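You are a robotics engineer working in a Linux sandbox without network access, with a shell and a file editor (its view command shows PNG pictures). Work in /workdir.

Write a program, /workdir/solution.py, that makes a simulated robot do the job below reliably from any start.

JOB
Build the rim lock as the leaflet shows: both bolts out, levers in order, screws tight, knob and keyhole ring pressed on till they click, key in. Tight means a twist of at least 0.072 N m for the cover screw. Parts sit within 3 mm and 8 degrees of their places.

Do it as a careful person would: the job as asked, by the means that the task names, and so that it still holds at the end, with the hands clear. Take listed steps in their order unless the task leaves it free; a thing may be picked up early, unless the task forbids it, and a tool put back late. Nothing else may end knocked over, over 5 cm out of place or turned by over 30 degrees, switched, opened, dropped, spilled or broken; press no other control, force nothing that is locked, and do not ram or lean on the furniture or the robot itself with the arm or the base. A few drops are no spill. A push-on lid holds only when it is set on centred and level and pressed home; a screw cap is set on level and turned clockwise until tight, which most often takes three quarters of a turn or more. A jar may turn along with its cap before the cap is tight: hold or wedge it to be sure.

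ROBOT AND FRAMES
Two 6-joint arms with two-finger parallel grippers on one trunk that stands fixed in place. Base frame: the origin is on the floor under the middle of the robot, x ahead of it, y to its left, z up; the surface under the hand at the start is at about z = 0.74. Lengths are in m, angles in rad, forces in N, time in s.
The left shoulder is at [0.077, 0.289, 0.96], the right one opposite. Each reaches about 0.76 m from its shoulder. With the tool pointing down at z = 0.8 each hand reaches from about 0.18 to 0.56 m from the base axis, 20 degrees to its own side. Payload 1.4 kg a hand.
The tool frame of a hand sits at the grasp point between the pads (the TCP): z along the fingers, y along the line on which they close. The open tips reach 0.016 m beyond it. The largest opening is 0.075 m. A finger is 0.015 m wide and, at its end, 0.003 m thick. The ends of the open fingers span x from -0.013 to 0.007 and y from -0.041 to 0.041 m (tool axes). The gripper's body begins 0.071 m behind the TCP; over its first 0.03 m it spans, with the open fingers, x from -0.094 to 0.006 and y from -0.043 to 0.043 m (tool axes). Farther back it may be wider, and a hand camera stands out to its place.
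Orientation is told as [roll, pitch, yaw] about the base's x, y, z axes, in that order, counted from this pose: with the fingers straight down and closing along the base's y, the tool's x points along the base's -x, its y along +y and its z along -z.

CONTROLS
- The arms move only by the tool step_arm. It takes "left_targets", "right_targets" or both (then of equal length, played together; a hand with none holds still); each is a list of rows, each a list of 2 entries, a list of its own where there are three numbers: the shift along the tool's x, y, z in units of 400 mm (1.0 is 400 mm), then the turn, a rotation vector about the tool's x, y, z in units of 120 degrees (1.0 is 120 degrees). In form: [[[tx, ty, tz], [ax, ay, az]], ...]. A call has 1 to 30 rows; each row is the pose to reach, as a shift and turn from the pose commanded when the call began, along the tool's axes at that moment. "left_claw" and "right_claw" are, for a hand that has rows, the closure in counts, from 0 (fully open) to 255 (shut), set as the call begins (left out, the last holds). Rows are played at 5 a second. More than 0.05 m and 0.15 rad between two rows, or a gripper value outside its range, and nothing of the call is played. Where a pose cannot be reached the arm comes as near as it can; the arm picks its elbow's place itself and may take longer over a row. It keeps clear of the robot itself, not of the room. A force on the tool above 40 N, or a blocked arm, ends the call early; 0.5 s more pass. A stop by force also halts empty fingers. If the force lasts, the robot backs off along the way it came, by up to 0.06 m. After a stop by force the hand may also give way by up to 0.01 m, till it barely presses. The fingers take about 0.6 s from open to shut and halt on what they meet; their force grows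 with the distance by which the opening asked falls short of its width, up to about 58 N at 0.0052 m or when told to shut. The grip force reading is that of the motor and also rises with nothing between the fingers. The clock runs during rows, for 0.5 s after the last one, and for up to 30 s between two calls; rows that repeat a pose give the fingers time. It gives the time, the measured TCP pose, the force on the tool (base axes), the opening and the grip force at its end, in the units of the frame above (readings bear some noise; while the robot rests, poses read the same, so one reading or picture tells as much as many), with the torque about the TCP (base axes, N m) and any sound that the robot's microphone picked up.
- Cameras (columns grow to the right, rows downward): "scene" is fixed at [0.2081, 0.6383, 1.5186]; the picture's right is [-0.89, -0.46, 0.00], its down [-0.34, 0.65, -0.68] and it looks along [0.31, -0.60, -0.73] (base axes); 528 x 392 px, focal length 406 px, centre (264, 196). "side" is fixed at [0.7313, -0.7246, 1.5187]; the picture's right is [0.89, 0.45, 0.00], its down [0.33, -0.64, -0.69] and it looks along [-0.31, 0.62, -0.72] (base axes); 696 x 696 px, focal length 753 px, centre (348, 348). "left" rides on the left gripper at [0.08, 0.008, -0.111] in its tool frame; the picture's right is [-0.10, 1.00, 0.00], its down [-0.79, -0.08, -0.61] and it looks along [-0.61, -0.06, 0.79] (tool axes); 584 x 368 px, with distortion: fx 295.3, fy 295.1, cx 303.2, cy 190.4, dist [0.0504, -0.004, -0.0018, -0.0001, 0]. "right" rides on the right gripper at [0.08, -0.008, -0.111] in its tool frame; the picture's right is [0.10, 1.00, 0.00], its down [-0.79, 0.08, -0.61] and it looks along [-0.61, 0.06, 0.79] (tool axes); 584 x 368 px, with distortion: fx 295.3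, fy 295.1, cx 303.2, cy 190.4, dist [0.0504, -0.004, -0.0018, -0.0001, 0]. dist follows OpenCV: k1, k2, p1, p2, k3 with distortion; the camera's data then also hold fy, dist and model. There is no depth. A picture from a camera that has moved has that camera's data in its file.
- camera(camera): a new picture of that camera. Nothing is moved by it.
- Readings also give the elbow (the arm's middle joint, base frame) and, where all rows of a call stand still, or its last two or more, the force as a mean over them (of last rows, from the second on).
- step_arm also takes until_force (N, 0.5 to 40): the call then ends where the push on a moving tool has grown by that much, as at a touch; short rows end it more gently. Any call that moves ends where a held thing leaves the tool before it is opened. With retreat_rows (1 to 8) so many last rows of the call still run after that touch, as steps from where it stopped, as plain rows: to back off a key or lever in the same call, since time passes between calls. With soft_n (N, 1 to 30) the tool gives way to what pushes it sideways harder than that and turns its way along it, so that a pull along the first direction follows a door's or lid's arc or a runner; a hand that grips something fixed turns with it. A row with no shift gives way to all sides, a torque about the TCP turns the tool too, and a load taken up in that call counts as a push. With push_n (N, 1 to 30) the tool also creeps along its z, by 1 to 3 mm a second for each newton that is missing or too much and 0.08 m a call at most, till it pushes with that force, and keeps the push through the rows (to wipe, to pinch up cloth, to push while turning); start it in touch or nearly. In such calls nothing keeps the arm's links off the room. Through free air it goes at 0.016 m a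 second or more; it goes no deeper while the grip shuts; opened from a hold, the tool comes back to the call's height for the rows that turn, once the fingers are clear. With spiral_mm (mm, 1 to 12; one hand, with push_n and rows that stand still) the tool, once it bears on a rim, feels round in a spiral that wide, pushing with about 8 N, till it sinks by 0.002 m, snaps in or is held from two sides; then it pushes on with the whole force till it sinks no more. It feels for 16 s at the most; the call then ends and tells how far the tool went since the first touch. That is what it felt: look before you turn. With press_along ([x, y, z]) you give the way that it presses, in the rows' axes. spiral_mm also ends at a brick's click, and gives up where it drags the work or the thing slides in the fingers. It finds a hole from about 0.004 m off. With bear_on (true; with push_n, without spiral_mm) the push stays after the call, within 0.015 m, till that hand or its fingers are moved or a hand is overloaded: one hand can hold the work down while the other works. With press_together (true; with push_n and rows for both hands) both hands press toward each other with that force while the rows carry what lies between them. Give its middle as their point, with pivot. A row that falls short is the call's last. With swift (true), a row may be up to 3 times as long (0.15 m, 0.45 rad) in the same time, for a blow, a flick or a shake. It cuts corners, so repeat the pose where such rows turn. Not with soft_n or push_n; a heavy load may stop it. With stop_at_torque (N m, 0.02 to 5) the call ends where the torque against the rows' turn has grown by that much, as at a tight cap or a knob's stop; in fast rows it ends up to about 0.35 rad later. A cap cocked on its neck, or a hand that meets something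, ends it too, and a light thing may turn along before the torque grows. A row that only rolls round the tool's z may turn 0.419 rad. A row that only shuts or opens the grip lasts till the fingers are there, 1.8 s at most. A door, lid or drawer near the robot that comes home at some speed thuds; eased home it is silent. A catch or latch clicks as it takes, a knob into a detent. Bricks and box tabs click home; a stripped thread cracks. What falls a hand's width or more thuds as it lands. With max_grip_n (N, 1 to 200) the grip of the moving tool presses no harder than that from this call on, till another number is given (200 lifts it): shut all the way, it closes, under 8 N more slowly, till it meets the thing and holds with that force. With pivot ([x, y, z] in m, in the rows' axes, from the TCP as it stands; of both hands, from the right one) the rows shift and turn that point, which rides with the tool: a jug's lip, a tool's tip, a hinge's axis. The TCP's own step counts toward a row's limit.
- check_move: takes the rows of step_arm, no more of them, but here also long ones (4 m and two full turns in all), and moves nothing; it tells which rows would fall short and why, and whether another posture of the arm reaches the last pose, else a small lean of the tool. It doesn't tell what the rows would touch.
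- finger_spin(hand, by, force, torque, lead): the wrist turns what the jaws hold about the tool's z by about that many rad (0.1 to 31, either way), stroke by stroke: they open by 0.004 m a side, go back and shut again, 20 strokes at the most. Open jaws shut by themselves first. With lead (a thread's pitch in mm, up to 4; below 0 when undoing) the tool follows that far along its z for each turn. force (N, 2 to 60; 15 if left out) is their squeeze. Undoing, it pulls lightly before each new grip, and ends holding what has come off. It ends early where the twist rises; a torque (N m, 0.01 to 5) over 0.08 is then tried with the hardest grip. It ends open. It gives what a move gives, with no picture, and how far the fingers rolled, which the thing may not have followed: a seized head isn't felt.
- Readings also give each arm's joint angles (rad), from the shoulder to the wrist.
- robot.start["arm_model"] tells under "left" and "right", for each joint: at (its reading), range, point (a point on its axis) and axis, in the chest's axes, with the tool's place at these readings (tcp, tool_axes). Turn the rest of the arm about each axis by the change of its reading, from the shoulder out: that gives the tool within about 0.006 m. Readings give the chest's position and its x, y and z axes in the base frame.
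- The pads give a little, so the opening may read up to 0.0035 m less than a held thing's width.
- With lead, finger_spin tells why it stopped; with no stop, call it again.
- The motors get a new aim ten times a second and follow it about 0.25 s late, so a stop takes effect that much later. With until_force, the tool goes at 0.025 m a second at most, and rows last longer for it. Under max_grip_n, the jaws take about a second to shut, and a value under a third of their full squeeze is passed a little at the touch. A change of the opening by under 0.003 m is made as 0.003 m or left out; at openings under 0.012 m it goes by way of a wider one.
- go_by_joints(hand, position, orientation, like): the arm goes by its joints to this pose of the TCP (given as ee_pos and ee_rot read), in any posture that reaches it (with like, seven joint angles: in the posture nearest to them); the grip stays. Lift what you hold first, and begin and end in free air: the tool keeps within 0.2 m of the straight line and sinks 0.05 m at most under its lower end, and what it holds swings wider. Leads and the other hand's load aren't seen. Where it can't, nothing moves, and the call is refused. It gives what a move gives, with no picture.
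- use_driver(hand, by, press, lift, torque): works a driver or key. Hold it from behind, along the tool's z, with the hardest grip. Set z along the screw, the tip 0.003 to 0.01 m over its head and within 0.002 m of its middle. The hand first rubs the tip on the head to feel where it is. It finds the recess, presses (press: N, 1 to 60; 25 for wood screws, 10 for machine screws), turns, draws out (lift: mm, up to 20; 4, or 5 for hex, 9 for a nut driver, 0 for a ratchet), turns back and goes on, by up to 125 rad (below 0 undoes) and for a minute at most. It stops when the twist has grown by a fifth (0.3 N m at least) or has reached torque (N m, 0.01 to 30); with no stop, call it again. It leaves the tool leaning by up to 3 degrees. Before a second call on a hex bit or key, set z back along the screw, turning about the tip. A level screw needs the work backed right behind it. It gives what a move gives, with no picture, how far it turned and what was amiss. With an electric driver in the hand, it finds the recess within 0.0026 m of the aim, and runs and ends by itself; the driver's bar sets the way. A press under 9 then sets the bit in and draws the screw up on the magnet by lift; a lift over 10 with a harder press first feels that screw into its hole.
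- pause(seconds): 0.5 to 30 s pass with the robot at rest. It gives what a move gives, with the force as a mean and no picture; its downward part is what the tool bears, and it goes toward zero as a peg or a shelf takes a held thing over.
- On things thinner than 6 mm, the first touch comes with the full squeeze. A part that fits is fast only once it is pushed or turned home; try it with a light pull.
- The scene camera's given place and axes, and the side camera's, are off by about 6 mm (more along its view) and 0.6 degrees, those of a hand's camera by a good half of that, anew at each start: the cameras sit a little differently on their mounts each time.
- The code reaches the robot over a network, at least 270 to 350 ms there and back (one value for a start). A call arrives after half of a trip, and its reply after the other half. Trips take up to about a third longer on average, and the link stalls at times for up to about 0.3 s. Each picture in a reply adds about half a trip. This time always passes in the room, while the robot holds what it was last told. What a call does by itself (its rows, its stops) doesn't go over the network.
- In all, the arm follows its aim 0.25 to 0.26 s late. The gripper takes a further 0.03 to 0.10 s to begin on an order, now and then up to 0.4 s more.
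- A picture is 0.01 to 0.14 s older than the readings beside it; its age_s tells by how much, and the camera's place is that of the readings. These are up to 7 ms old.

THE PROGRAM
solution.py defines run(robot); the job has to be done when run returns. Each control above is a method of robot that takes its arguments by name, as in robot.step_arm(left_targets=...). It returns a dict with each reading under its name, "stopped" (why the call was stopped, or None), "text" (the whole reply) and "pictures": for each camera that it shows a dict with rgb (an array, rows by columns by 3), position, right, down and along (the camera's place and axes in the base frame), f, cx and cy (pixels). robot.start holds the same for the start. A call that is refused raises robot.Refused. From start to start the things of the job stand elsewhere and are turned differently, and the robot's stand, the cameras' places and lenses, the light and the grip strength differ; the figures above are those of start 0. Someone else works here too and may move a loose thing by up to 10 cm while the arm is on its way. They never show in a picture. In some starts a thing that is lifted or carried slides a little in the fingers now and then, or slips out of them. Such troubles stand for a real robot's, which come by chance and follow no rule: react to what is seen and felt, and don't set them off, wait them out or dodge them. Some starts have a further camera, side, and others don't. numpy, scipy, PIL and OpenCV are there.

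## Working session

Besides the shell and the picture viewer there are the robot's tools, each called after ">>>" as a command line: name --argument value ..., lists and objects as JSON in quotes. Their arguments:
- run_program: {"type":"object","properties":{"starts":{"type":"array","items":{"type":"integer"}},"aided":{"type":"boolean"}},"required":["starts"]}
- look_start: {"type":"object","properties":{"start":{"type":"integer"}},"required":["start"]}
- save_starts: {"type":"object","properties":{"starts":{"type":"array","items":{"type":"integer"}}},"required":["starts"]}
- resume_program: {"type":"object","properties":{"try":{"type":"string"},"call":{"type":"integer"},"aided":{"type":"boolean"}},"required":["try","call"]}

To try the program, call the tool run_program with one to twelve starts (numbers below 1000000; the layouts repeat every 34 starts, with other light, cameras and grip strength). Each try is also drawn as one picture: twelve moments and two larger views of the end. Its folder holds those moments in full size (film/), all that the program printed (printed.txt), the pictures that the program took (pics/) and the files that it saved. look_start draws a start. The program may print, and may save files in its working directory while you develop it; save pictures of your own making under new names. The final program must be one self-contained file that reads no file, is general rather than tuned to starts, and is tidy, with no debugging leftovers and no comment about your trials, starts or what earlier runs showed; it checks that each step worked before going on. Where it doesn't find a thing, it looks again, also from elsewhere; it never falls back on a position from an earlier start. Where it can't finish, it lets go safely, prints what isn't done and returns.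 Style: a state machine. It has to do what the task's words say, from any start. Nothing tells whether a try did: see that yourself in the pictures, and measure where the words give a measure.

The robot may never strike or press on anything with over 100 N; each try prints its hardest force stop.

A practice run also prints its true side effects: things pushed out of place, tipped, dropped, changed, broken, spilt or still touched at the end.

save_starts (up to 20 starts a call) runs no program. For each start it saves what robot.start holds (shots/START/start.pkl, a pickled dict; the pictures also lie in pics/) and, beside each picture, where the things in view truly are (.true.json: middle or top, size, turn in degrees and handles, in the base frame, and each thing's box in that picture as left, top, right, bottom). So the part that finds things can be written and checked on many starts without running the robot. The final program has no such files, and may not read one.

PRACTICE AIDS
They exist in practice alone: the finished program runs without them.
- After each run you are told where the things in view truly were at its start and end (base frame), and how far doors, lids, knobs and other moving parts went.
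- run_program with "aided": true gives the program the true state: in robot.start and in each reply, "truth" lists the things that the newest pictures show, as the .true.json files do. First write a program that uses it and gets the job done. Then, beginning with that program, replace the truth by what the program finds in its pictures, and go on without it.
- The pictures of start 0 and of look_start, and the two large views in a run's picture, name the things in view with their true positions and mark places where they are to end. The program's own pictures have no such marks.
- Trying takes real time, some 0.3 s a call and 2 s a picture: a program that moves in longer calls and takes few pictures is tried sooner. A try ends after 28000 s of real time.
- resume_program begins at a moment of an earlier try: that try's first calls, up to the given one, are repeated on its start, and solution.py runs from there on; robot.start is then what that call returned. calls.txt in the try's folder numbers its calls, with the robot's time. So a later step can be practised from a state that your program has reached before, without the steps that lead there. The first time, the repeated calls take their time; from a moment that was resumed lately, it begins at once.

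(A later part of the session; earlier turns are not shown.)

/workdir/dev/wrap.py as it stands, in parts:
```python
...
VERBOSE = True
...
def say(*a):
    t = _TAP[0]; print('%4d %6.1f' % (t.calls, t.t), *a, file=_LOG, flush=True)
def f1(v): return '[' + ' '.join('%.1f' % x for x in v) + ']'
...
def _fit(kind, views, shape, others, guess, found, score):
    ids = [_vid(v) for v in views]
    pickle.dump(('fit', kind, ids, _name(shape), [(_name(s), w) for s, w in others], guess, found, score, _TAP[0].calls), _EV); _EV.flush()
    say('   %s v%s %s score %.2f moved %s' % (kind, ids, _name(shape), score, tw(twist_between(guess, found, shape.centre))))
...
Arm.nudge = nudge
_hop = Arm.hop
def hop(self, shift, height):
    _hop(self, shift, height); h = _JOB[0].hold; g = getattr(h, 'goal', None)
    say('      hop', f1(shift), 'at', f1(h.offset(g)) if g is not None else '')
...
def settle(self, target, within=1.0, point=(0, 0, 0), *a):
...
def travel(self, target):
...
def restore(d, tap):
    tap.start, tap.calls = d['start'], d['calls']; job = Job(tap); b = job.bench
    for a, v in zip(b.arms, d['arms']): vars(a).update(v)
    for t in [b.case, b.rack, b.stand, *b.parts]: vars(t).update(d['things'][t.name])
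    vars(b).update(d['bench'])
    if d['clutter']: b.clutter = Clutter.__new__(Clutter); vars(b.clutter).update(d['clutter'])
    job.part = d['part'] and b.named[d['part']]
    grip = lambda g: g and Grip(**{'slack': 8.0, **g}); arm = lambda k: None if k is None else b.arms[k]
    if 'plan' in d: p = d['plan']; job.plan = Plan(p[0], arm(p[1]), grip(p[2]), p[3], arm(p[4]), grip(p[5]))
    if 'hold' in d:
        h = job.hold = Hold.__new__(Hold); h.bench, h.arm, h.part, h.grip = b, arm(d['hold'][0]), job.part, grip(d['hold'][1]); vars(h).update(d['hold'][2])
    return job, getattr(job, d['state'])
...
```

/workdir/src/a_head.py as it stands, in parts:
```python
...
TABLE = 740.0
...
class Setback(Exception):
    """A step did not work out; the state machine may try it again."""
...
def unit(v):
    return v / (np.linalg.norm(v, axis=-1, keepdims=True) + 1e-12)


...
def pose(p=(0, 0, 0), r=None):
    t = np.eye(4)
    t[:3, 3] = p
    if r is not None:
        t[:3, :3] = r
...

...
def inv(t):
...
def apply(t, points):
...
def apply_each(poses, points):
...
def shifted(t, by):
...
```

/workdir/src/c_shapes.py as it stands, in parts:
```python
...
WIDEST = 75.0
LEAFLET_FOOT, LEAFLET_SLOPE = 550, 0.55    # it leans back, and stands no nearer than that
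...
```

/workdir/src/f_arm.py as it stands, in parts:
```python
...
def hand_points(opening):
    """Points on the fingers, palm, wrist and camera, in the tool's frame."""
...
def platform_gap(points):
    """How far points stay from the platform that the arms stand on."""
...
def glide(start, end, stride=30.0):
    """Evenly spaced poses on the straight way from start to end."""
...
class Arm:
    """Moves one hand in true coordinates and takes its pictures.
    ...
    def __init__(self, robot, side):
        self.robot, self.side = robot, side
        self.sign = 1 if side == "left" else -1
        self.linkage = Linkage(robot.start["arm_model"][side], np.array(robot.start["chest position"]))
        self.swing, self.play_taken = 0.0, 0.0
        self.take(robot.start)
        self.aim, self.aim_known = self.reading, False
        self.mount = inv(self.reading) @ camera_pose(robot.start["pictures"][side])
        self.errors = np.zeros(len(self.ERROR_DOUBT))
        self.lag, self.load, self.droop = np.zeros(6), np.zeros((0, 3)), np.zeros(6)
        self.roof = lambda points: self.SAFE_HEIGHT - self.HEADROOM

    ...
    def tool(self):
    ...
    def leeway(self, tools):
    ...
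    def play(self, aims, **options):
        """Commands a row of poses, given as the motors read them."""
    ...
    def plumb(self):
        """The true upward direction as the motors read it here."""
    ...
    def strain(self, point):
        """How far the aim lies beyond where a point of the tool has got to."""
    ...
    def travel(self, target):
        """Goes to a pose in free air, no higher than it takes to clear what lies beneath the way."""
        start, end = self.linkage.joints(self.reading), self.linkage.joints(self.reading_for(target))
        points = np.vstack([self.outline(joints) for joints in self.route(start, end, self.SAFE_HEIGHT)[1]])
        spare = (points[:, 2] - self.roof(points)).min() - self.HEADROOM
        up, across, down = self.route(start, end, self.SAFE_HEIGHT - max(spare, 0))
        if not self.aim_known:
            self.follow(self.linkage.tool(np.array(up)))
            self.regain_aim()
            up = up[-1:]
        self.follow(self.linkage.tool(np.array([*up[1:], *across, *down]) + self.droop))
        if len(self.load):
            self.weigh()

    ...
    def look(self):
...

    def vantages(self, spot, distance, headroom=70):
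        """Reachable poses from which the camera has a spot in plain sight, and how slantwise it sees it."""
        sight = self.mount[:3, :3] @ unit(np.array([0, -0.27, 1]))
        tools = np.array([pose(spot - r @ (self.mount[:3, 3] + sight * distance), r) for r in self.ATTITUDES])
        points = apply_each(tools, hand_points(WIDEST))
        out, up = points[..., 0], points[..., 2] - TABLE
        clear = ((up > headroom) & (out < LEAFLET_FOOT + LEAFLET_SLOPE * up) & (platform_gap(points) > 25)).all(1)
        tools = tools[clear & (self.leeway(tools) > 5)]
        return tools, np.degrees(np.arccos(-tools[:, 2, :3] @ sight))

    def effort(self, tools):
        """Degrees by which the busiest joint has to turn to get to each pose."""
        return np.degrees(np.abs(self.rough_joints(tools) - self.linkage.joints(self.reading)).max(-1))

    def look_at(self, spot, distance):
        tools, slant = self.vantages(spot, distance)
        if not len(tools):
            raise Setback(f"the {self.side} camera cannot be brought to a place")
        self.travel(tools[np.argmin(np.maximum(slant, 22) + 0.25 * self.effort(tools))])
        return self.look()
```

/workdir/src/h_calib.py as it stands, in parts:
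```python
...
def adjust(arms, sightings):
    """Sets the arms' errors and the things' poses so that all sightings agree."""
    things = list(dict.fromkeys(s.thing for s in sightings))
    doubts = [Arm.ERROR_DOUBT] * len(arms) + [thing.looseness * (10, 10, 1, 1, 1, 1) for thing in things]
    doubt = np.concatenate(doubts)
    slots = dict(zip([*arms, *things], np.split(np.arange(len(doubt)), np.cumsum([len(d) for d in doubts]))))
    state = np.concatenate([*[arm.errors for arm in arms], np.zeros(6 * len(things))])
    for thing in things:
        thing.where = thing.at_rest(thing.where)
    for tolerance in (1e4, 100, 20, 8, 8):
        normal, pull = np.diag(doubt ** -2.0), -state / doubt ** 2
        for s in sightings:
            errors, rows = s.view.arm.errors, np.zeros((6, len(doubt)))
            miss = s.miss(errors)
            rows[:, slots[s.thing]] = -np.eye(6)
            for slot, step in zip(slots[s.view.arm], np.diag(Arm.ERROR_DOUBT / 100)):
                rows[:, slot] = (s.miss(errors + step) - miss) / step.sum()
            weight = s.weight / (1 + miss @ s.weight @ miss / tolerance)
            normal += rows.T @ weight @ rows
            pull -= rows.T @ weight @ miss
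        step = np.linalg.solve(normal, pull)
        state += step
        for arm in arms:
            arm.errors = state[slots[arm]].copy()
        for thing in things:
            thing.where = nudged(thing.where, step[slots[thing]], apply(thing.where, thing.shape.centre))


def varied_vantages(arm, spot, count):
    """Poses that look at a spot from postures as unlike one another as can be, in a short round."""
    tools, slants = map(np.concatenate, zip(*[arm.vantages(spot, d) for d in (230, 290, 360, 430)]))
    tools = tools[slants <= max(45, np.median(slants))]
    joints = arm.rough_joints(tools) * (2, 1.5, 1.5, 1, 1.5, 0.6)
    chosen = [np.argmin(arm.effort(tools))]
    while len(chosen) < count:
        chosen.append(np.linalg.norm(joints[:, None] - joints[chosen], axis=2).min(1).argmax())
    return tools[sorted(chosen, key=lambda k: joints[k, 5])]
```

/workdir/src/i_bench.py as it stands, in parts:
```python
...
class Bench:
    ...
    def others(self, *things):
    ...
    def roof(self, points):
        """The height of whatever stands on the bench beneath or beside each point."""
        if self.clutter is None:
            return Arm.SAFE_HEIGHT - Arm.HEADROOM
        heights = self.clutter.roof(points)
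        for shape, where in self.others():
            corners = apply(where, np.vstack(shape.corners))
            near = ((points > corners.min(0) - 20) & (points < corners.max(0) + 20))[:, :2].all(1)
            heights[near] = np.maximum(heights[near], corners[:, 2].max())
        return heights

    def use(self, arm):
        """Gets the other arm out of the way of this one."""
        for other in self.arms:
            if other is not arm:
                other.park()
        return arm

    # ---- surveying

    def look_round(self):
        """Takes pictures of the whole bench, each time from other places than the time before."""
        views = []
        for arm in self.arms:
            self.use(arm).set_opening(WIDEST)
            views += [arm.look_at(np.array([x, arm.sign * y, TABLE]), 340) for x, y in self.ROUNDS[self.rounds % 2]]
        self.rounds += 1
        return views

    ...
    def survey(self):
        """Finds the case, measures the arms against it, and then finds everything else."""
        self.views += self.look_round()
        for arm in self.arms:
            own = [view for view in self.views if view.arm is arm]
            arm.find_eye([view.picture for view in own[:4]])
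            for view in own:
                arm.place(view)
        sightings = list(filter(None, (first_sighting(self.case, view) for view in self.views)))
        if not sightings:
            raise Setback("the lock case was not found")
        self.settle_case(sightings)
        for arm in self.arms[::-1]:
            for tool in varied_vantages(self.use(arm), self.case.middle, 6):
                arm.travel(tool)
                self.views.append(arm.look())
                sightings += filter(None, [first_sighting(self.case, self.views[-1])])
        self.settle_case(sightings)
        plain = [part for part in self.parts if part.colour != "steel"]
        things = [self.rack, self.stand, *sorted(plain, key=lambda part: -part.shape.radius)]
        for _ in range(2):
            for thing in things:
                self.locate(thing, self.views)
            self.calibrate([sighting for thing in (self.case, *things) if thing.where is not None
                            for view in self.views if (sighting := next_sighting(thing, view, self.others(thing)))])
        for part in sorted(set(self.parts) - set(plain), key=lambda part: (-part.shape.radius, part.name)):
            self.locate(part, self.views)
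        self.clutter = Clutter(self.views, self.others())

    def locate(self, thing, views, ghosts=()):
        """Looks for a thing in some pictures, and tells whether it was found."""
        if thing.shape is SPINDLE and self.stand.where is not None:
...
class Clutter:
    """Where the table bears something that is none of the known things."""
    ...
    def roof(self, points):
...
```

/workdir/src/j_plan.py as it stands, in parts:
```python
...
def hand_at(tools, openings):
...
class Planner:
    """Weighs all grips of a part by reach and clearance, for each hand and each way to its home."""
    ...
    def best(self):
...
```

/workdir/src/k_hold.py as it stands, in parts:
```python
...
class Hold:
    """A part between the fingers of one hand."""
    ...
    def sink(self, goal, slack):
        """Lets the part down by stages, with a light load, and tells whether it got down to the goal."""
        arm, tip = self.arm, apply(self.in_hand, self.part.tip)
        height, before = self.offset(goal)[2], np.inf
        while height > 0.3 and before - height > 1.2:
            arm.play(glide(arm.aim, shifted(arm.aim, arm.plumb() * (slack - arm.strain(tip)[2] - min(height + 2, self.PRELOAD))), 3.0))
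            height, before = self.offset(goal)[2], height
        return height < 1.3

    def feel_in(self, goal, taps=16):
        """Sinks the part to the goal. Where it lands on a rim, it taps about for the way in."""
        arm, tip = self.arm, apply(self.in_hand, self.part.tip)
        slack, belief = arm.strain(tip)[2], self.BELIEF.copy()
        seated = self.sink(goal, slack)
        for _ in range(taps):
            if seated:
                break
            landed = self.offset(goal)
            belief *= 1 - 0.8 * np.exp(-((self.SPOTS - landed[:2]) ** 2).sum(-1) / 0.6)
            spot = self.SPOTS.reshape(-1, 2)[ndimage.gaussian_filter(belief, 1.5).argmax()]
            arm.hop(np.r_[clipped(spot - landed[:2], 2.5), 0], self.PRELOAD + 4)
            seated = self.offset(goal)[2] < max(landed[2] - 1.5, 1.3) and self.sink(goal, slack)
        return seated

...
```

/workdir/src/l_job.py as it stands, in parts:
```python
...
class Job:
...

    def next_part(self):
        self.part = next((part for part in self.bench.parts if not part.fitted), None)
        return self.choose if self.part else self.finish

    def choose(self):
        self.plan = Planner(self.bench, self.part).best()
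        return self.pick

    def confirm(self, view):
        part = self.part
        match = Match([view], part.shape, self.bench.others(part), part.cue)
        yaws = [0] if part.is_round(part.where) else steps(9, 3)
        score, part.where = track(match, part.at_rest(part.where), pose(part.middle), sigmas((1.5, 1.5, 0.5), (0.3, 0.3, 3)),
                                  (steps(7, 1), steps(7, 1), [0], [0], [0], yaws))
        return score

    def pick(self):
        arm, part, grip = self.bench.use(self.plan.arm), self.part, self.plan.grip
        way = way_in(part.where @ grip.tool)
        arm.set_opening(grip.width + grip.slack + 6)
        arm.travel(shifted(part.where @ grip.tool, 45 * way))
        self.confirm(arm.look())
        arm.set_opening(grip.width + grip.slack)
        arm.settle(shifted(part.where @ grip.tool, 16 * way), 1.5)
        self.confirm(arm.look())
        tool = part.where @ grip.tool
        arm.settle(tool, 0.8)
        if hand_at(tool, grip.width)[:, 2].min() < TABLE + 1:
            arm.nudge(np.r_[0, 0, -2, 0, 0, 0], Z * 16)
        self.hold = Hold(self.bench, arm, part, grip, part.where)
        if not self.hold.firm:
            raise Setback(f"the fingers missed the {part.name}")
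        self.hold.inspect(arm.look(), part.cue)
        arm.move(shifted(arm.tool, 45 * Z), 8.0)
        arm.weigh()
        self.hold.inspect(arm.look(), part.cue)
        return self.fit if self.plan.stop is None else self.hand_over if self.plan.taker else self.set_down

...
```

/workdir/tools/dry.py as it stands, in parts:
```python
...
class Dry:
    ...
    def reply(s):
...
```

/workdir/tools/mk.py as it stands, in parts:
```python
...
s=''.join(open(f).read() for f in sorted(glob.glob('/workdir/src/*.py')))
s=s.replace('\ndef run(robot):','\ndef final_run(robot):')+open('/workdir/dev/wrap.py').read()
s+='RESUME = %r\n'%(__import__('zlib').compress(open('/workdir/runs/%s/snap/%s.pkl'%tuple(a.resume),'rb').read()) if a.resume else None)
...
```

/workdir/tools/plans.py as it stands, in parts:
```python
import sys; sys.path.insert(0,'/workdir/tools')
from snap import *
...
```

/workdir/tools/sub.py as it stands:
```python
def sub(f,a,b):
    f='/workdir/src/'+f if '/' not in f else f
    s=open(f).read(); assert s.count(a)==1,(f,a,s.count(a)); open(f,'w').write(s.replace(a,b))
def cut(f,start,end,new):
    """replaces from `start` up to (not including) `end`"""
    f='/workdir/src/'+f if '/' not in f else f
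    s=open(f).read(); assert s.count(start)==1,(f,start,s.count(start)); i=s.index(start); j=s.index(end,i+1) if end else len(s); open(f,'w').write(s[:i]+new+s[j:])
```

>>> resume_program --try "018_start19" --call 476

```text
start 19: the program ran to its end; ended at 854 s after 12 calls; force stops 0; side effects: rim screw0 is still touched; picture: runs/019_start19/film.png
truly, at the start (base frame, m): brass deadbolt middle [0.256, -0.072, 0.749], turned -103.0 degrees; red lock lever middle [0.503, -0.01, 0.755], turned -90.0 degrees; yellow lock lever middle [0.329, -0.01, 0.755], turned -90.0 degrees; green lock lever middle [0.561, -0.01, 0.755], turned -90.0 degrees; blue lock lever middle [0.445, -0.01, 0.755], turned -90.0 degrees; white lock lever middle [0.387, -0.01, 0.755], turned -90.0 degrees; bevelled brass bolt middle [0.282, -0.308, 0.748], turned 62.0 degrees; latch spring middle [0.506, -0.315, 0.746], turned -176.0 degrees; brass follower middle [0.418, -0.314, 0.75], turned -8.0 degrees; black lock cover middle [0.531, -0.458, 0.761], turned -100.0 degrees; square spindle middle [0.519, 0.116, 0.771], turned -110.0 degrees; brass knob rose middle [0.537, -0.197, 0.744], turned -6.0 degrees; long bit key middle [0.413, 0.337, 0.743], turned -133.0 degrees; cover screw middle [0.586, -0.117, 0.744], turned 99.0 degrees; cover screw middle [0.45, 0.132, 0.744], turned -146.0 degrees; white china knob middle [0.637, 0.118, 0.764], turned 24.0 degrees
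truly, at the end (base frame, m): brass deadbolt middle [0.403, -0.17, 0.761], turned -90.0 degrees; red lock lever middle [0.402, -0.191, 0.756], turned -88.0 degrees; yellow lock lever middle [0.403, -0.191, 0.759], turned -90.0 degrees; blue lock lever middle [0.403, -0.191, 0.765], turned -90.0 degrees; white lock lever middle [0.404, -0.191, 0.768], turned -90.0 degrees; bevelled brass bolt middle [0.453, -0.183, 0.76], turned -90.0 degrees; latch spring middle [0.453, -0.159, 0.762], turned 90.0 degrees; brass follower middle [0.444, -0.244, 0.761], turned -90.0 degrees; black lock cover middle [0.416, -0.2, 0.778], turned -90.0 degrees; square spindle middle [0.519, 0.116, 0.771], turned -110.0 degrees; brass knob rose middle [0.537, -0.197, 0.744], turned -6.0 degrees; long bit key middle [0.413, 0.337, 0.743], turned -133.0 degrees; cover screw middle [0.59, -0.108, 0.745], turned -163.0 degrees; cover screw middle [0.45, 0.132, 0.744], turned -146.0 degrees; white china knob middle [0.637, 0.118, 0.764], turned 24.0 degrees; brass keyhole ring middle [0.384, -0.448, 0.744], turned -79.0 degrees
EXC pick first screw Setback('the fingers missed the first screw')
calls 488 sim 854 real 17 fitted 10
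```

```bash
cd /workdir && export OMP_NUM_THREADS=1 && cat runs/019_start19/log.txt | cut -c1-220; python3 tools/ev.py 019_start19 0:SCREW 1:SCREW 0:all 1:all cols=2 size=700
```

```text
 476    0.0 == pick first screw (real 0 s, cpu 2 s)
 477  837.1     opening right 32.3 -> 31.9 tool went [-0.4 0.1 0.5]
 478  841.8     travel right 4.7 s [0.9 -2.0 4.5][0.2 -0.3 -0.1] droop 
 480  843.1    track v[0] SCREW score 0.28 moved [0.5 -0.5 0.0][-0.0 0.0 1.4]
 481  845.3     opening right 26.3 -> 25.8 tool went [-0.2 0.2 -1.3]
 482  846.7     settled in 1 [0.0 0.5 2.1][-0.1 -0.3 0.2]
 484  848.0    track v[1] SCREW score 0.25 moved [0.2 -0.0 0.0][0.0 0.0 2.4]
 486  850.8       nudge [0.5 -0.6 -1.0] went [0.6 -0.5 -0.8] strain [0.5 -1.6 -3.3] 
 486  850.8     settled in 2 [-0.0 0.3 0.4][-0.2 0.0 0.3]
 487  851.8       nudge [0.0 0.0 -2.0] went [0.7 -0.5 -0.8] strain [-0.2 -1.0 -4.5] 
 488  853.6     opening right 0.0 -> 2.8 tool went [0.3 0.7 0.3]
 488  853.6 Traceback (most recent call last):
  File "solution.py", line 2084, in run
    state = job.step(state) if hasattr(job, 'step') else state()
                                                         ~~~~~^^
  File "solution.py", line 1857, in pick
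    raise Setback(f"the fingers missed the {part.name}")
<run_path>.Setback: the fingers missed the first screw
```

View /tmp/a.png

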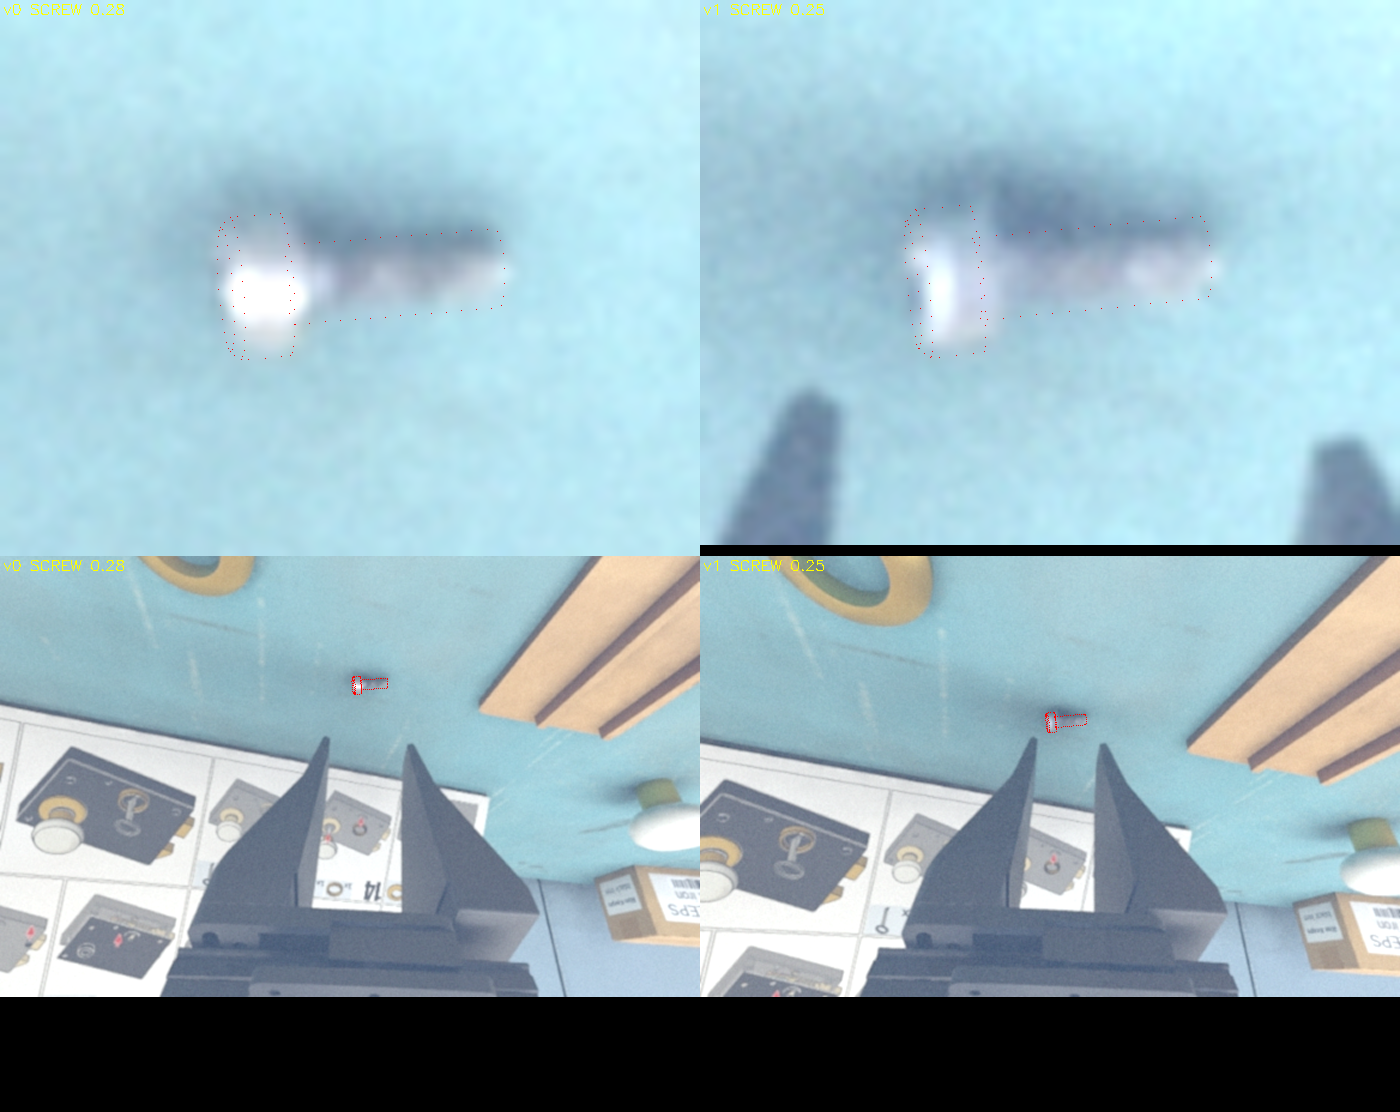

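```bash
cd /workdir && export OMP_NUM_THREADS=1 && python3 - <<'E'
import sys; sys.path.insert(0,'/workdir/tools')
from sub import *
sub('l_job.py','arm.settle(tool, 0.8)','arm.settle(tool, 1.0)')
E
python3 tools/mk.py --resume 018_start19 476 --state choose
```

```text
201321
```

>>> resume_program --try "018_start19" --call 476

```text
start 19: the program ran to its end; ended at 859 s after 16 calls; force stops 0; side effects: none; picture: runs/020_start19/film.png
truly, at the start (base frame, m): brass deadbolt middle [0.256, -0.072, 0.749], turned -103.0 degrees; red lock lever middle [0.503, -0.01, 0.755], turned -90.0 degrees; yellow lock lever middle [0.329, -0.01, 0.755], turned -90.0 degrees; green lock lever middle [0.561, -0.01, 0.755], turned -90.0 degrees; blue lock lever middle [0.445, -0.01, 0.755], turned -90.0 degrees; white lock lever middle [0.387, -0.01, 0.755], turned -90.0 degrees; bevelled brass bolt middle [0.282, -0.308, 0.748], turned 62.0 degrees; latch spring middle [0.506, -0.315, 0.746], turned -176.0 degrees; brass follower middle [0.418, -0.314, 0.75], turned -8.0 degrees; black lock cover middle [0.531, -0.458, 0.761], turned -100.0 degrees; square spindle middle [0.519, 0.116, 0.771], turned -110.0 degrees; brass knob rose middle [0.537, -0.197, 0.744], turned -6.0 degrees; long bit key middle [0.413, 0.337, 0.743], turned -133.0 degrees; cover screw middle [0.586, -0.117, 0.744], turned 99.0 degrees; cover screw middle [0.45, 0.132, 0.744], turned -146.0 degrees; white china knob middle [0.637, 0.118, 0.764], turned 24.0 degrees
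truly, at the end (base frame, m): black lock cover middle [0.416, -0.2, 0.778], turned -90.0 degrees; square spindle middle [0.519, 0.116, 0.771], turned -110.0 degrees; brass knob rose middle [0.537, -0.197, 0.744], turned -6.0 degrees; long bit key middle [0.413, 0.337, 0.743], turned -133.0 degrees; cover screw middle [0.586, -0.103, 0.743], turned 14.0 degrees; cover screw middle [0.45, 0.132, 0.744], turned -146.0 degrees; white china knob middle [0.637, 0.118, 0.764], turned 24.0 degrees; brass keyhole ring middle [0.384, -0.448, 0.744], turned -79.0 degrees; ribbed rest middle [0.445, -0.01, 0.747], turned -90.0 degrees; rim lock body middle [0.415, -0.2, 0.762], turned -90.0 degrees; leaflet middle [0.764, -0.207, 0.873], turned -94.0 degrees; screw holder middle [0.526, 0.135, 0.749], turned -110.0 degrees; cover rest middle [0.483, -0.457, 0.747], turned -105.0 degrees
EXC pick first screw Setback('the fingers missed the first screw')
calls 492 sim 859 real 18 fitted 10
```

```bash
cd /workdir && cat runs/020_start19/log.txt | grep -v nudge | cut -c1-330
```

```text
 476    0.0 == choose first screw (real 0 s, cpu 2 s)
 476    0.0    plan right cost 2.7 width 8.8 at [590.6 -117.9 744.2] tilt 40° direct
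 476    0.0 == pick first screw (real 1 s, cpu 2 s)
 477  837.6     opening right 22.8 -> 22.7 tool went [-0.4 0.1 0.5]
 478  842.7     travel right 5.1 s [1.4 -3.0 3.1][-0.3 -0.1 -0.2] droop 
 480  844.0    track v[0] SCREW score 0.30 moved [1.3 0.6 -0.0][-0.0 -0.0 1.4]
 481  846.2     opening right 16.8 -> 16.8 tool went [-1.1 1.0 -3.4]
 483  848.6     settled in 2 [-0.4 -0.1 0.7][-0.1 0.2 -0.0]
 485  849.9    track v[1] SCREW score 0.31 moved [-0.2 0.3 0.0][-0.0 -0.0 -0.1]
 490  855.7     settled in 5 [0.4 -0.8 0.4][-0.4 0.2 -0.1]
 492  858.8     opening right 0.0 -> 0.0 tool went [0.7 3.5 0.9]
 492  858.8 Traceback (most recent call last):
  File "solution.py", line 2084, in run
    state = job.step(state) if hasattr(job, 'step') else state()
                                                         ~~~~~^^
  File "solution.py", line 1857, in pick
    raise Setback(f"the fingers missed the {part.name}")
<run_path>.Setback: the fingers missed the first screw
```

```bash
cd /workdir && cat runs/020_start19/log.txt | sed -n 8,18p | cut -c1-200; grep -h -B2 "opening.* 0.0 ->" runs/016_start*/log.txt runs/018*/log.txt | cut -c1-150 | grep -v "^--" | head -90
```

```text
 483  848.6       nudge [0.2 1.5 -0.3] went [-0.2 1.7 0.3] strain [0.1 3.2 -2.8] 
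 483  848.6     settled in 2 [-0.4 -0.1 0.7][-0.1 0.2 -0.0]
 485  849.9    track v[1] SCREW score 0.31 moved [-0.2 0.3 0.0][-0.0 -0.0 -0.1]
 487  852.7       nudge [-0.5 1.4 -0.8] went [-0.0 0.7 -0.0] strain [-2.2 3.2 -4.2] 
 488  853.7       nudge [-0.5 0.9 -0.8] went [-0.1 0.2 0.0] strain [-2.6 3.8 -5.0] 
 489  854.7       nudge [-0.4 0.7 -0.8] went [0.0 -0.0 -0.1] strain [-3.1 4.5 -5.7] 
 490  855.7       nudge [-0.4 0.7 -0.7] went [-0.1 0.1 -0.4] strain [-3.3 5.1 -5.9] 
 490  855.7     settled in 5 [0.4 -0.8 0.4][-0.4 0.2 -0.1]
 491  856.8       nudge [0.0 0.0 -2.0] went [0.2 0.1 0.2] strain [-3.7 5.0 -8.1] 
 492  858.8     opening right 0.0 -> 0.0 tool went [0.7 3.5 0.9]
 492  858.8 Traceback (most recent call last):
  94  253.0    track v[1] DEADBOLT score 0.71 moved [0.7 1.4 -1.4][-0.2 0.3 0.1]
  96  256.0     settled in 2 [0.3 -0.1 -0.5][-0.0 0.0 -0.1]
  97  257.8     opening right 0.0 -> 23.2 tool went [0.3 0.3 0.5]
 139  322.1    track v[8] LEVER score 0.68 moved [-0.6 0.6 -0.4][0.1 0.1 0.1]
 141  324.7     settled in 2 [-0.2 0.7 0.1][0.0 0.0 0.0]
 142  326.5     opening right 0.0 -> 26.6 tool went [0.7 0.6 0.4]
  98  266.5    track v[1] DEADBOLT score 0.66 moved [0.3 0.4 -1.8][0.1 -0.2 -0.0]
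 103  272.4     settled in 5 [0.3 0.1 -0.8][0.1 0.2 0.1]
 104  274.2     opening left 0.0 -> 35.6 tool went [-0.1 -0.2 0.1]
  95  257.8    track v[1] DEADBOLT score 0.73 moved [-0.1 0.8 0.1][0.0 -0.2 0.1]
  98  261.6     settled in 3 [-0.2 -0.1 -0.6][-0.1 0.1 -0.1]
  99  263.4     opening right 0.0 -> 35.6 tool went [0.2 0.4 0.0]
 132  311.9    track v[8] LEVER score 0.62 moved [-0.7 0.9 0.2][0.2 0.1 0.1]
 141  321.9     settled in 9 [-1.1 -0.5 -1.8][-0.3 0.1 0.1]
 142  323.7     opening right 0.0 -> 26.6 tool went [0.2 0.4 0.3]
 173  369.8    track v[15] LEVER score 0.59 moved [0.4 0.5 0.1][0.1 0.0 -0.1]
 174  371.6     settled in 1 [-0.5 0.6 -0.0][-0.0 -0.1 -0.0]
 175  373.4     opening right 0.0 -> 26.6 tool went [-0.2 -0.5 -0.5]
 213  430.6    track v[22] LEVER score 0.66 moved [0.4 -0.5 0.1][0.0 -0.0 -0.2]
 217  435.5     settled in 4 [-0.4 0.4 0.0][-0.1 0.0 0.0]
 218  437.3     opening right 0.0 -> 26.6 tool went [0.5 0.2 1.4]
 249  488.1    track v[29] LEVER score 0.66 moved [-0.3 1.0 0.1][0.1 0.1 -0.1]
 251  491.1     settled in 2 [-0.1 -0.1 -0.3][0.1 -0.2 -0.1]
 252  493.0     opening right 0.0 -> 26.6 tool went [-0.5 0.3 -0.2]
 280  534.6    track v[36] LEVER score 0.56 moved [0.4 0.3 0.2][0.2 0.0 -0.0]
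 281  536.4     settled in 1 [0.3 0.1 0.9][0.0 0.1 0.0]
 282  538.2     opening right 0.0 -> 26.6 tool went [0.3 -0.3 0.1]
 309  577.7    track v[43] LATCH score 0.76 moved [0.9 0.9 -0.5][0.1 -0.1 0.1]
 310  579.5     settled in 1 [-0.6 -0.2 0.8][-0.0 0.1 0.1]
 312  582.3     opening right 0.0 -> 9.0 tool went [0.6 0.1 0.0]
 349  644.5    track v[50] FOLLOWER score 0.60 moved [0.5 -0.1 -0.2][0.3 -0.0 -0.4]
 353  649.3     settled in 4 [0.1 -0.7 -0.5][-0.1 0.1 -0.1]
 354  651.1     opening right 0.0 -> 16.5 tool went [0.4 0.2 0.1]
  96  264.1    track v[1] DEADBOLT score 0.56 moved [-0.0 -0.4 0.4][-0.0 -0.5 -0.1]
  98  266.8     settled in 2 [-0.5 0.3 -0.8][0.2 0.0 -0.0]
  99  269.2     opening left 0.0 -> 35.4 tool went [0.5 -0.2 -0.2]
 164  377.7    track v[10] LEVER score 0.67 moved [-1.7 2.1 -0.3][0.5 0.3 0.2]
 165  379.5     settled in 1 [-0.7 -0.2 -0.0][-0.2 -0.1 -0.1]
 166  381.3     opening right 0.0 -> 26.7 tool went [0.2 1.1 0.4]
 415  744.6       nudge [0.7 0.6 0.4] went [0.8 0.3 0.7] strain [-0.2 2.0 -2.0] 
 415  744.6     settled in 2 [-0.1 -0.5 0.2][0.1 0.1 0.1]
 416  746.4     opening right 0.0 -> 10.4 tool went [0.4 0.0 -0.1]
 455  803.9       nudge [0.4 -0.8 1.8] went [1.2 0.9 3.0] strain [0.5 -0.3 0.7] 
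 455  803.9     settled in 7 [0.7 2.0 0.8][0.1 -0.0 0.2]
 456  805.7     opening right 0.0 -> 21.8 tool went [0.1 -0.8 0.2]
 491  857.0     settled in 7 [-0.8 -1.5 -0.6][0.2 0.1 -0.0]
 492  858.0       nudge [0.0 0.0 -2.0] went [-0.1 0.0 -0.7] strain [0.7 1.2 -0.1] 
 493  859.9     opening right 0.0 -> 2.8 tool went [0.3 0.1 1.7]
```

```bash
cd /workdir && export OMP_NUM_THREADS=1 && python3 tools/ev.py 020_start19 1:SCREW 1:all cols=2 size=600; ls runs/020_start19/film runs/020_start19/pics
```

```text
runs/020_start19/film:
00_835s.png
01_835s.png
02_835s.png
03_835s.png
04_835s.png
05_835s.png
06_859s.png
07_859s.png
08_859s.png
09_859s.png
10_859s.png
11_859s.png

runs/020_start19/pics:
527_right.json
527_right.png
531_right.json
531_right.png
536_right.json
536_right.png
```

View /tmp/a.png

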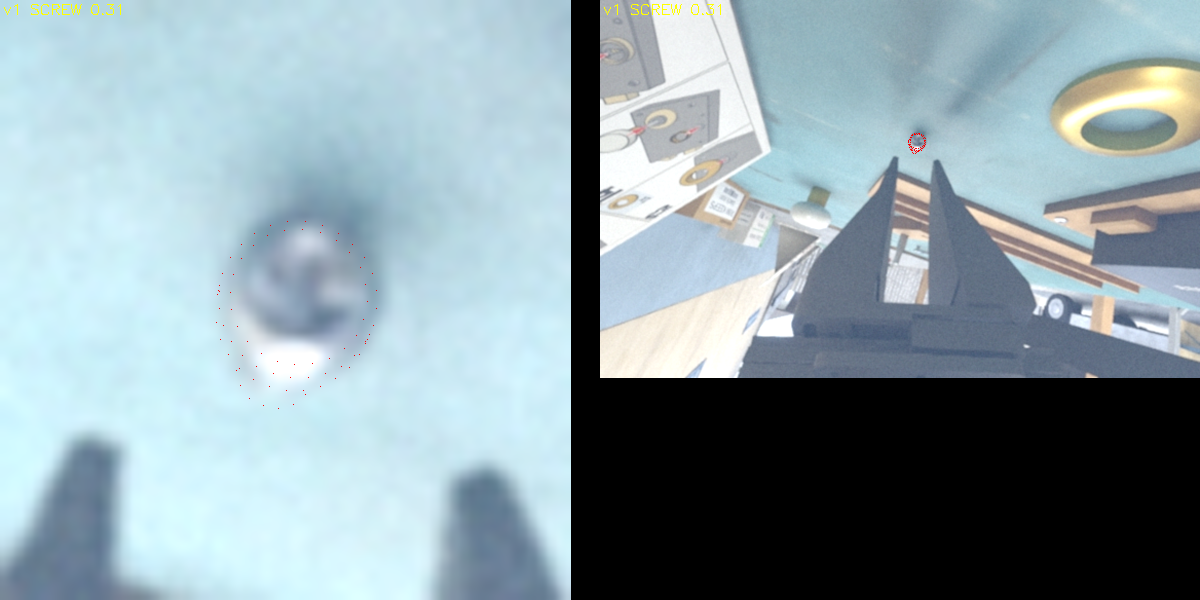

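```bash
cd /workdir && export OMP_NUM_THREADS=1 && mkdir -p bak && cp -r src bak/src_0900 && python3 - <<'E'
import sys; sys.path.insert(0,'/workdir/tools')
from sub import *
cut('l_job.py','    def next_part(self):','    def confirm','''    def next_part(self):
        self.part = next((part for part in self.bench.parts if not part.fitted), None)
        return self.examine if self.part else self.finish

    def examine(self):
        if self.part.cue == "tint":
            self.confirm(self.bench.look_at(self.part.middle, 190))
        return self.choose

    def choose(self):
        self.plan = Planner(self.bench, self.part).best()
        return self.pick

''')
cut('l_job.py','        tool = part.where @ grip.tool\n','        self.hold = Hold(self.bench, arm','''        tool = part.where @ grip.tool
        spare = np.clip(TABLE + 2.5 - hand_at(tool, grip.width)[:, 2].min(), 0, 2.5)
        arm.settle(shifted(tool, spare * Z), 1.1)
        if spare > 0.5:
            arm.lower(arm.tool[2, 3] - tool[2, 3] + 0.4 * spare)
''')
sub('f_arm.py','''    def hop(self''','''    def lower(self, depth):
        self.play(glide(self.aim, shifted(self.aim, -depth * self.plumb()), 3.0))

    def hop(self''')
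sub('k_hold.py','''arm.play(glide(arm.aim, shifted(arm.aim, arm.plumb() * (slack - arm.strain(tip)[2] - min(height + 2, self.PRELOAD))), 3.0))''',
 '''arm.lower(arm.strain(tip)[2] - slack + min(height + 2, self.PRELOAD))''')
sub('k_hold.py','return height < 1.3','return height < self.part.enough - self.part.drop')
sub('k_hold.py','max(landed[2] - 1.5, 1.3)','max(landed[2] - 1.5, self.part.enough - self.part.drop)')
sub('i_bench.py','''    # ---- surveying
''','''    def look_at(self, spot, distance):
        """A picture of a spot from the hand that can see it from most nearly above."""
        def awkwardness(arm):
            tools, slants = arm.vantages(spot, distance)
            return (np.maximum(slants, 22) + 0.05 * arm.effort(tools)).min(initial=np.inf)
        return self.use(min(self.arms, key=awkwardness)).look_at(spot, distance)

    # ---- surveying
''')
sub('/workdir/dev/wrap.py','_hop = Arm.hop','''_lower = Arm.lower
def lower(self, depth):
    a = self.tool; _lower(self, depth)
    if VERBOSE: say('      lower %.1f' % depth, 'went', f1((self.tool - a)[:3, 3]), 'strain', f1(self.strain(16 * Z)), 'tip above table %.1f' % (hand_at(self.tool, self.opening)[:, 2].min() - TABLE))
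Arm.lower = lower
_hop = Arm.hop''')
E
python3 tools/mk.py --resume 018_start19 476 --state examine
```

```text
202358
```

>>> resume_program --try "018_start19" --call 476

```text
start 19: the program ran to its end; ended at 835 s after 0 calls; force stops 0; side effects: none; picture: runs/021_start19/film.png
truly, at the start (base frame, m): brass deadbolt middle [0.256, -0.072, 0.749], turned -103.0 degrees; red lock lever middle [0.503, -0.01, 0.755], turned -90.0 degrees; yellow lock lever middle [0.329, -0.01, 0.755], turned -90.0 degrees; green lock lever middle [0.561, -0.01, 0.755], turned -90.0 degrees; blue lock lever middle [0.445, -0.01, 0.755], turned -90.0 degrees; white lock lever middle [0.387, -0.01, 0.755], turned -90.0 degrees; bevelled brass bolt middle [0.282, -0.308, 0.748], turned 62.0 degrees; latch spring middle [0.506, -0.315, 0.746], turned -176.0 degrees; brass follower middle [0.418, -0.314, 0.75], turned -8.0 degrees; black lock cover middle [0.531, -0.458, 0.761], turned -100.0 degrees; square spindle middle [0.519, 0.116, 0.771], turned -110.0 degrees; brass knob rose middle [0.537, -0.197, 0.744], turned -6.0 degrees; long bit key middle [0.413, 0.337, 0.743], turned -133.0 degrees; cover screw middle [0.586, -0.117, 0.744], turned 99.0 degrees; cover screw middle [0.45, 0.132, 0.744], turned -146.0 degrees; white china knob middle [0.637, 0.118, 0.764], turned 24.0 degrees
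truly, at the end (base frame, m): brass deadbolt middle [0.403, -0.17, 0.761], turned -90.0 degrees; bevelled brass bolt middle [0.453, -0.183, 0.76], turned -90.0 degrees; black lock cover middle [0.416, -0.2, 0.778], turned -90.0 degrees; square spindle middle [0.519, 0.116, 0.771], turned -110.0 degrees; brass knob rose middle [0.537, -0.197, 0.744], turned -6.0 degrees; long bit key middle [0.413, 0.337, 0.743], turned -133.0 degrees; cover screw middle [0.586, -0.117, 0.744], turned 99.0 degrees; cover screw middle [0.45, 0.132, 0.744], turned -146.0 degrees; white china knob middle [0.637, 0.118, 0.764], turned 24.0 degrees; brass keyhole ring middle [0.384, -0.448, 0.744], turned -79.0 degrees; rim lock body middle [0.415, -0.2, 0.762], turned -90.0 degrees; cover rest middle [0.483, -0.457, 0.747], turned -105.0 degrees; ribbed rest middle [0.445, -0.01, 0.747], turned -90.0 degrees; leaflet middle [0.764, -0.207, 0.873], turned -94.0 degrees; cross screwdriver middle [0.511, -0.588, 0.755], turned -7.0 degrees; screw holder middle [0.526, 0.135, 0.749], turned -110.0 degrees
EXC examine first screw Setback('the right camera cannot be brought to a place')
calls 476 sim 0 real 0 fitted 10
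```

```bash
cd /workdir && cat runs/021_start19/log.txt | grep -v nudge | cut -c1-330 | head -150
```

```text
 476    0.0 == examine first screw (real 0 s, cpu 2 s)
 476    0.0 Traceback (most recent call last):
  File "solution.py", line 2105, in run
    state = job.step(state) if hasattr(job, 'step') else state()
                                                         ~~~~~^^
  File "solution.py", line 1842, in examine
    self.confirm(self.bench.look_at(self.part.middle, 190))
                 ~~~~~~~~~~~~~~~~~~^^^^^^^^^^^^^^^^^^^^^^^
  File "solution.py", line 1412, in look_at
    return self.use(min(self.arms, key=awkwardness)).look_at(spot, distance)
           ~~~~~~~~~~~~~~~~~~~~~~~~~~~~~~~~~~~~~~~~~~~~~~~~~^^^^^^^^^^^^^^^^
  File "solution.py", line 1088, in look_at
    raise Setback(f"the {self.side} camera cannot be brought to a place")
<run_path>.Setback: the right camera cannot be brought to a place
```

```bash
cd /workdir && export OMP_NUM_THREADS=1 && python3 - <<'E'
import sys; sys.path.insert(0,'/workdir/tools')
from sub import *
cut('f_arm.py','    def vantages(self','    def effort','''    def vantages(self, spot, distances):
        """Reachable poses from which the camera has a spot in plain sight, and how poor each view is."""
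        sight = self.mount[:3, :3] @ unit(np.array([0, -0.27, 1]))
        tools = np.array([pose(spot - r @ (self.mount[:3, 3] + sight * d), r) for d in distances for r in self.ATTITUDES])
        slants = np.degrees(np.arccos(-tools[:, 2, :3] @ sight))
        flaws = np.maximum(slants, 22) + np.repeat(distances, len(self.ATTITUDES)) / 8 - min(distances) / 8
        ok = self.leeway(tools) > 5
        points = apply_each(tools[ok], hand_points(WIDEST)[::3])
        out, up = points[..., 0], points[..., 2] - TABLE
        ok[ok] = ((points[..., 2] > self.roof(points) + 35) & (out < LEAFLET_FOOT + LEAFLET_SLOPE * up)
                  & (platform_gap(points) > 25)).all(1)
        return tools[ok], flaws[ok]

''')
cut('f_arm.py','    def look_at(self',None,'''    def look_at(self, spot, distances):
        tools, flaws = self.vantages(spot, distances)
        if not len(tools):
            raise Setback(f"the {self.side} camera cannot be brought to a place")
        self.travel(tools[np.argmin(flaws + 0.25 * self.effort(tools))])
        return self.look()
''')
sub('f_arm.py','self.roof = lambda points: self.SAFE_HEIGHT - self.HEADROOM','self.roof = None')
sub('f_arm.py','''        spare = (points[:, 2] - self.roof(points)).min() - self.HEADROOM
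''','''        spare = (points[:, 2] - self.roof(points)).min() - self.HEADROOM if self.charted else 0
''')
sub('f_arm.py','self.roof = None','self.roof, self.charted = lambda points: TABLE + 35, False')
cut('i_bench.py','        if self.clutter is None:\n            return Arm.SAFE','        heights = self.clutter.roof','')
sub('i_bench.py','''        for arm in arms:
            arm.roof = self.roof
''','')
sub('i_bench.py','''        self.clutter = Clutter(self.views, self.others())
''','''        self.clutter = Clutter(self.views, self.others())
        for arm in self.arms:
            arm.roof, arm.charted = self.roof, True
''')
sub('i_bench.py','[:, :2].all(1)','[..., :2].all(-1)')
sub('i_bench.py','''    def look_at(self, spot, distance):''','''    def look_at(self, spot, distances=(200, 230, 270, 340)):''')
sub('i_bench.py','''            tools, slants = arm.vantages(spot, distance)
            return (np.maximum(slants, 22) + 0.05 * arm.effort(tools)).min(initial=np.inf)
        return self.use(min(self.arms, key=awkwardness)).look_at(spot, distance)''','''            tools, flaws = arm.vantages(spot, distances)
            return (flaws + 0.05 * arm.effort(tools)).min(initial=np.inf)
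        return self.use(min(self.arms, key=awkwardness)).look_at(spot, distances)''')
sub('i_bench.py','TABLE]), 340)','TABLE]), [340])')
sub('h_calib.py','''    tools, slants = map(np.concatenate, zip(*[arm.vantages(spot, d) for d in (230, 290, 360, 430)]))''','''    tools, slants = map(np.concatenate, zip(*[arm.vantages(spot, [d]) for d in (230, 290, 360, 430)]))''')
sub('l_job.py','self.bench.look_at(self.part.middle, 190)','self.bench.look_at(self.part.middle)')
sub('/workdir/dev/wrap.py',"    job.part = d['part'] and","    for a in b.arms:\n        if b.clutter: a.roof, a.charted = b.roof, True\n    job.part = d['part'] and")
E
python3 tools/mk.py --resume 018_start19 476 --state examine
```

```text
202561
```

>>> resume_program --try "018_start19" --call 476

```text
start 19: the program ran to its end; ended at 864 s after 15 calls; force stops 0; side effects: none; picture: runs/022_start19/film.png
truly, at the start (base frame, m): brass deadbolt middle [0.256, -0.072, 0.749], turned -103.0 degrees; red lock lever middle [0.503, -0.01, 0.755], turned -90.0 degrees; yellow lock lever middle [0.329, -0.01, 0.755], turned -90.0 degrees; green lock lever middle [0.561, -0.01, 0.755], turned -90.0 degrees; blue lock lever middle [0.445, -0.01, 0.755], turned -90.0 degrees; white lock lever middle [0.387, -0.01, 0.755], turned -90.0 degrees; bevelled brass bolt middle [0.282, -0.308, 0.748], turned 62.0 degrees; latch spring middle [0.506, -0.315, 0.746], turned -176.0 degrees; brass follower middle [0.418, -0.314, 0.75], turned -8.0 degrees; black lock cover middle [0.531, -0.458, 0.761], turned -100.0 degrees; square spindle middle [0.519, 0.116, 0.771], turned -110.0 degrees; brass knob rose middle [0.537, -0.197, 0.744], turned -6.0 degrees; long bit key middle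 [0.413, 0.337, 0.743], turned -133.0 degrees; cover screw middle [0.586, -0.117, 0.744], turned 99.0 degrees; cover screw middle [0.45, 0.132, 0.744], turned -146.0 degrees; white china knob middle [0.637, 0.118, 0.764], turned 24.0 degrees
truly, at the end (base frame, m): black lock cover middle [0.416, -0.2, 0.778], turned -90.0 degrees; square spindle middle [0.519, 0.116, 0.771], turned -110.0 degrees; brass knob rose middle [0.537, -0.197, 0.744], turned -6.0 degrees; long bit key middle [0.413, 0.337, 0.743], turned -133.0 degrees; cover screw middle [0.595, -0.095, 0.743], turned 1.0 degrees; cover screw middle [0.45, 0.132, 0.744], turned -146.0 degrees; white china knob middle [0.637, 0.118, 0.764], turned 24.0 degrees; brass keyhole ring middle [0.384, -0.448, 0.744], turned -79.0 degrees; rim lock body middle [0.415, -0.2, 0.762], turned -90.0 degrees; ribbed rest middle [0.445, -0.01, 0.747], turned -90.0 degrees; leaflet middle [0.764, -0.207, 0.873], turned -94.0 degrees; screw holder middle [0.526, 0.135, 0.749], turned -110.0 degrees; cover rest middle [0.483, -0.457, 0.747], turned -105.0 degrees
EXC pick first screw Setback('the fingers missed the first screw')
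calls 491 sim 863 real 21 fitted 10
```

```bash
cd /workdir && cat runs/022_start19/log.txt | grep -v nudge | cut -c1-330 | head -150
```

```text
 476    0.0 == examine first screw (real 0 s, cpu 2 s)
 478  844.4     travel right 844.4 s [0.6 -1.7 2.3][0.4 -0.1 -0.3] droop 
 480  845.7    track v[0] SCREW score 0.29 moved [0.9 0.8 -0.0][-0.0 -0.0 -0.1]
 480  845.7 == choose first screw (real 8 s, cpu 2 s)
 480  845.7    plan right cost 2.7 width 8.8 at [591.5 -117.1 744.0] tilt 40° direct
 480  845.7 == pick first screw (real 8 s, cpu 2 s)
 481  848.2     opening right 22.8 -> 22.7 tool went [-0.2 -0.0 -0.2]
 482  852.3     travel right 4.1 s [-0.9 0.4 0.2][-0.2 -0.1 -0.1] droop 
 484  853.7    track v[1] SCREW score 0.29 moved [0.9 -0.5 -0.2][-0.0 -0.0 1.2]
 485  856.0     opening right 16.8 -> 16.8 tool went [0.8 0.0 1.2]
 486  857.5     settled in 1 [-0.4 -0.9 1.1][0.0 -0.1 0.1]
 488  858.8    track v[2] SCREW score 0.32 moved [-0.2 0.9 0.2][-0.0 -0.0 0.4]
 489  860.3     settled in 1 [-1.0 -0.3 0.1][-0.1 0.0 -0.3]
 490  861.5       lower 3.6 went [1.5 0.3 -1.6] strain [-1.2 0.7 -4.3] tip above table -0.3
 491  863.4     opening right 0.0 -> 0.0 tool went [1.1 0.4 0.2]
 491  863.4 Traceback (most recent call last):
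  File "solution.py", line 2108, in run
    state = job.step(state) if hasattr(job, 'step') else state()
                                                         ~~~~~^^
  File "solution.py", line 1874, in pick
    raise Setback(f"the fingers missed the {part.name}")
<run_path>.Setback: the fingers missed the first screw
```

```bash
cd /workdir && export OMP_NUM_THREADS=1 && cat > dev/x2.py <<'E'
_hi = Hold.__init__
def hi(self, bench, arm, part, grip, where):
    def peek():
        v = arm.look(); _fit('peek', [v], part.shape, [], where, where, 0); return v
    peek()
    left = bench.arms[1]; spot = apply(where, part.shape.centre)
    tools, fl = left.vantages(spot, [300, 360, 420])
    d = np.array([np.linalg.norm(apply(t, hand_points(75)) - apply(arm.tool, -60 * Z), axis=1).min() for t in tools])
    say('left options', len(tools), d.max() if len(d) else None)
    for f in (2, 5, 10, 20, 200):
        arm.play([arm.aim] * 8, max_grip_n=f, right_claw=255); say('closed', f, arm.opening, arm.reply['right_finger_force'], f1(apply(inv(arm.tool), apply(where, (0, 0, 15.9)))))
        peek()
    _hi(self, bench, arm, part, grip, where)
Hold.__init__ = hi
E
python3 tools/mk.py --resume 018_start19 476 --state examine --extra dev/x2.py --stop "state=='fit'"
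```

```text
203339
```

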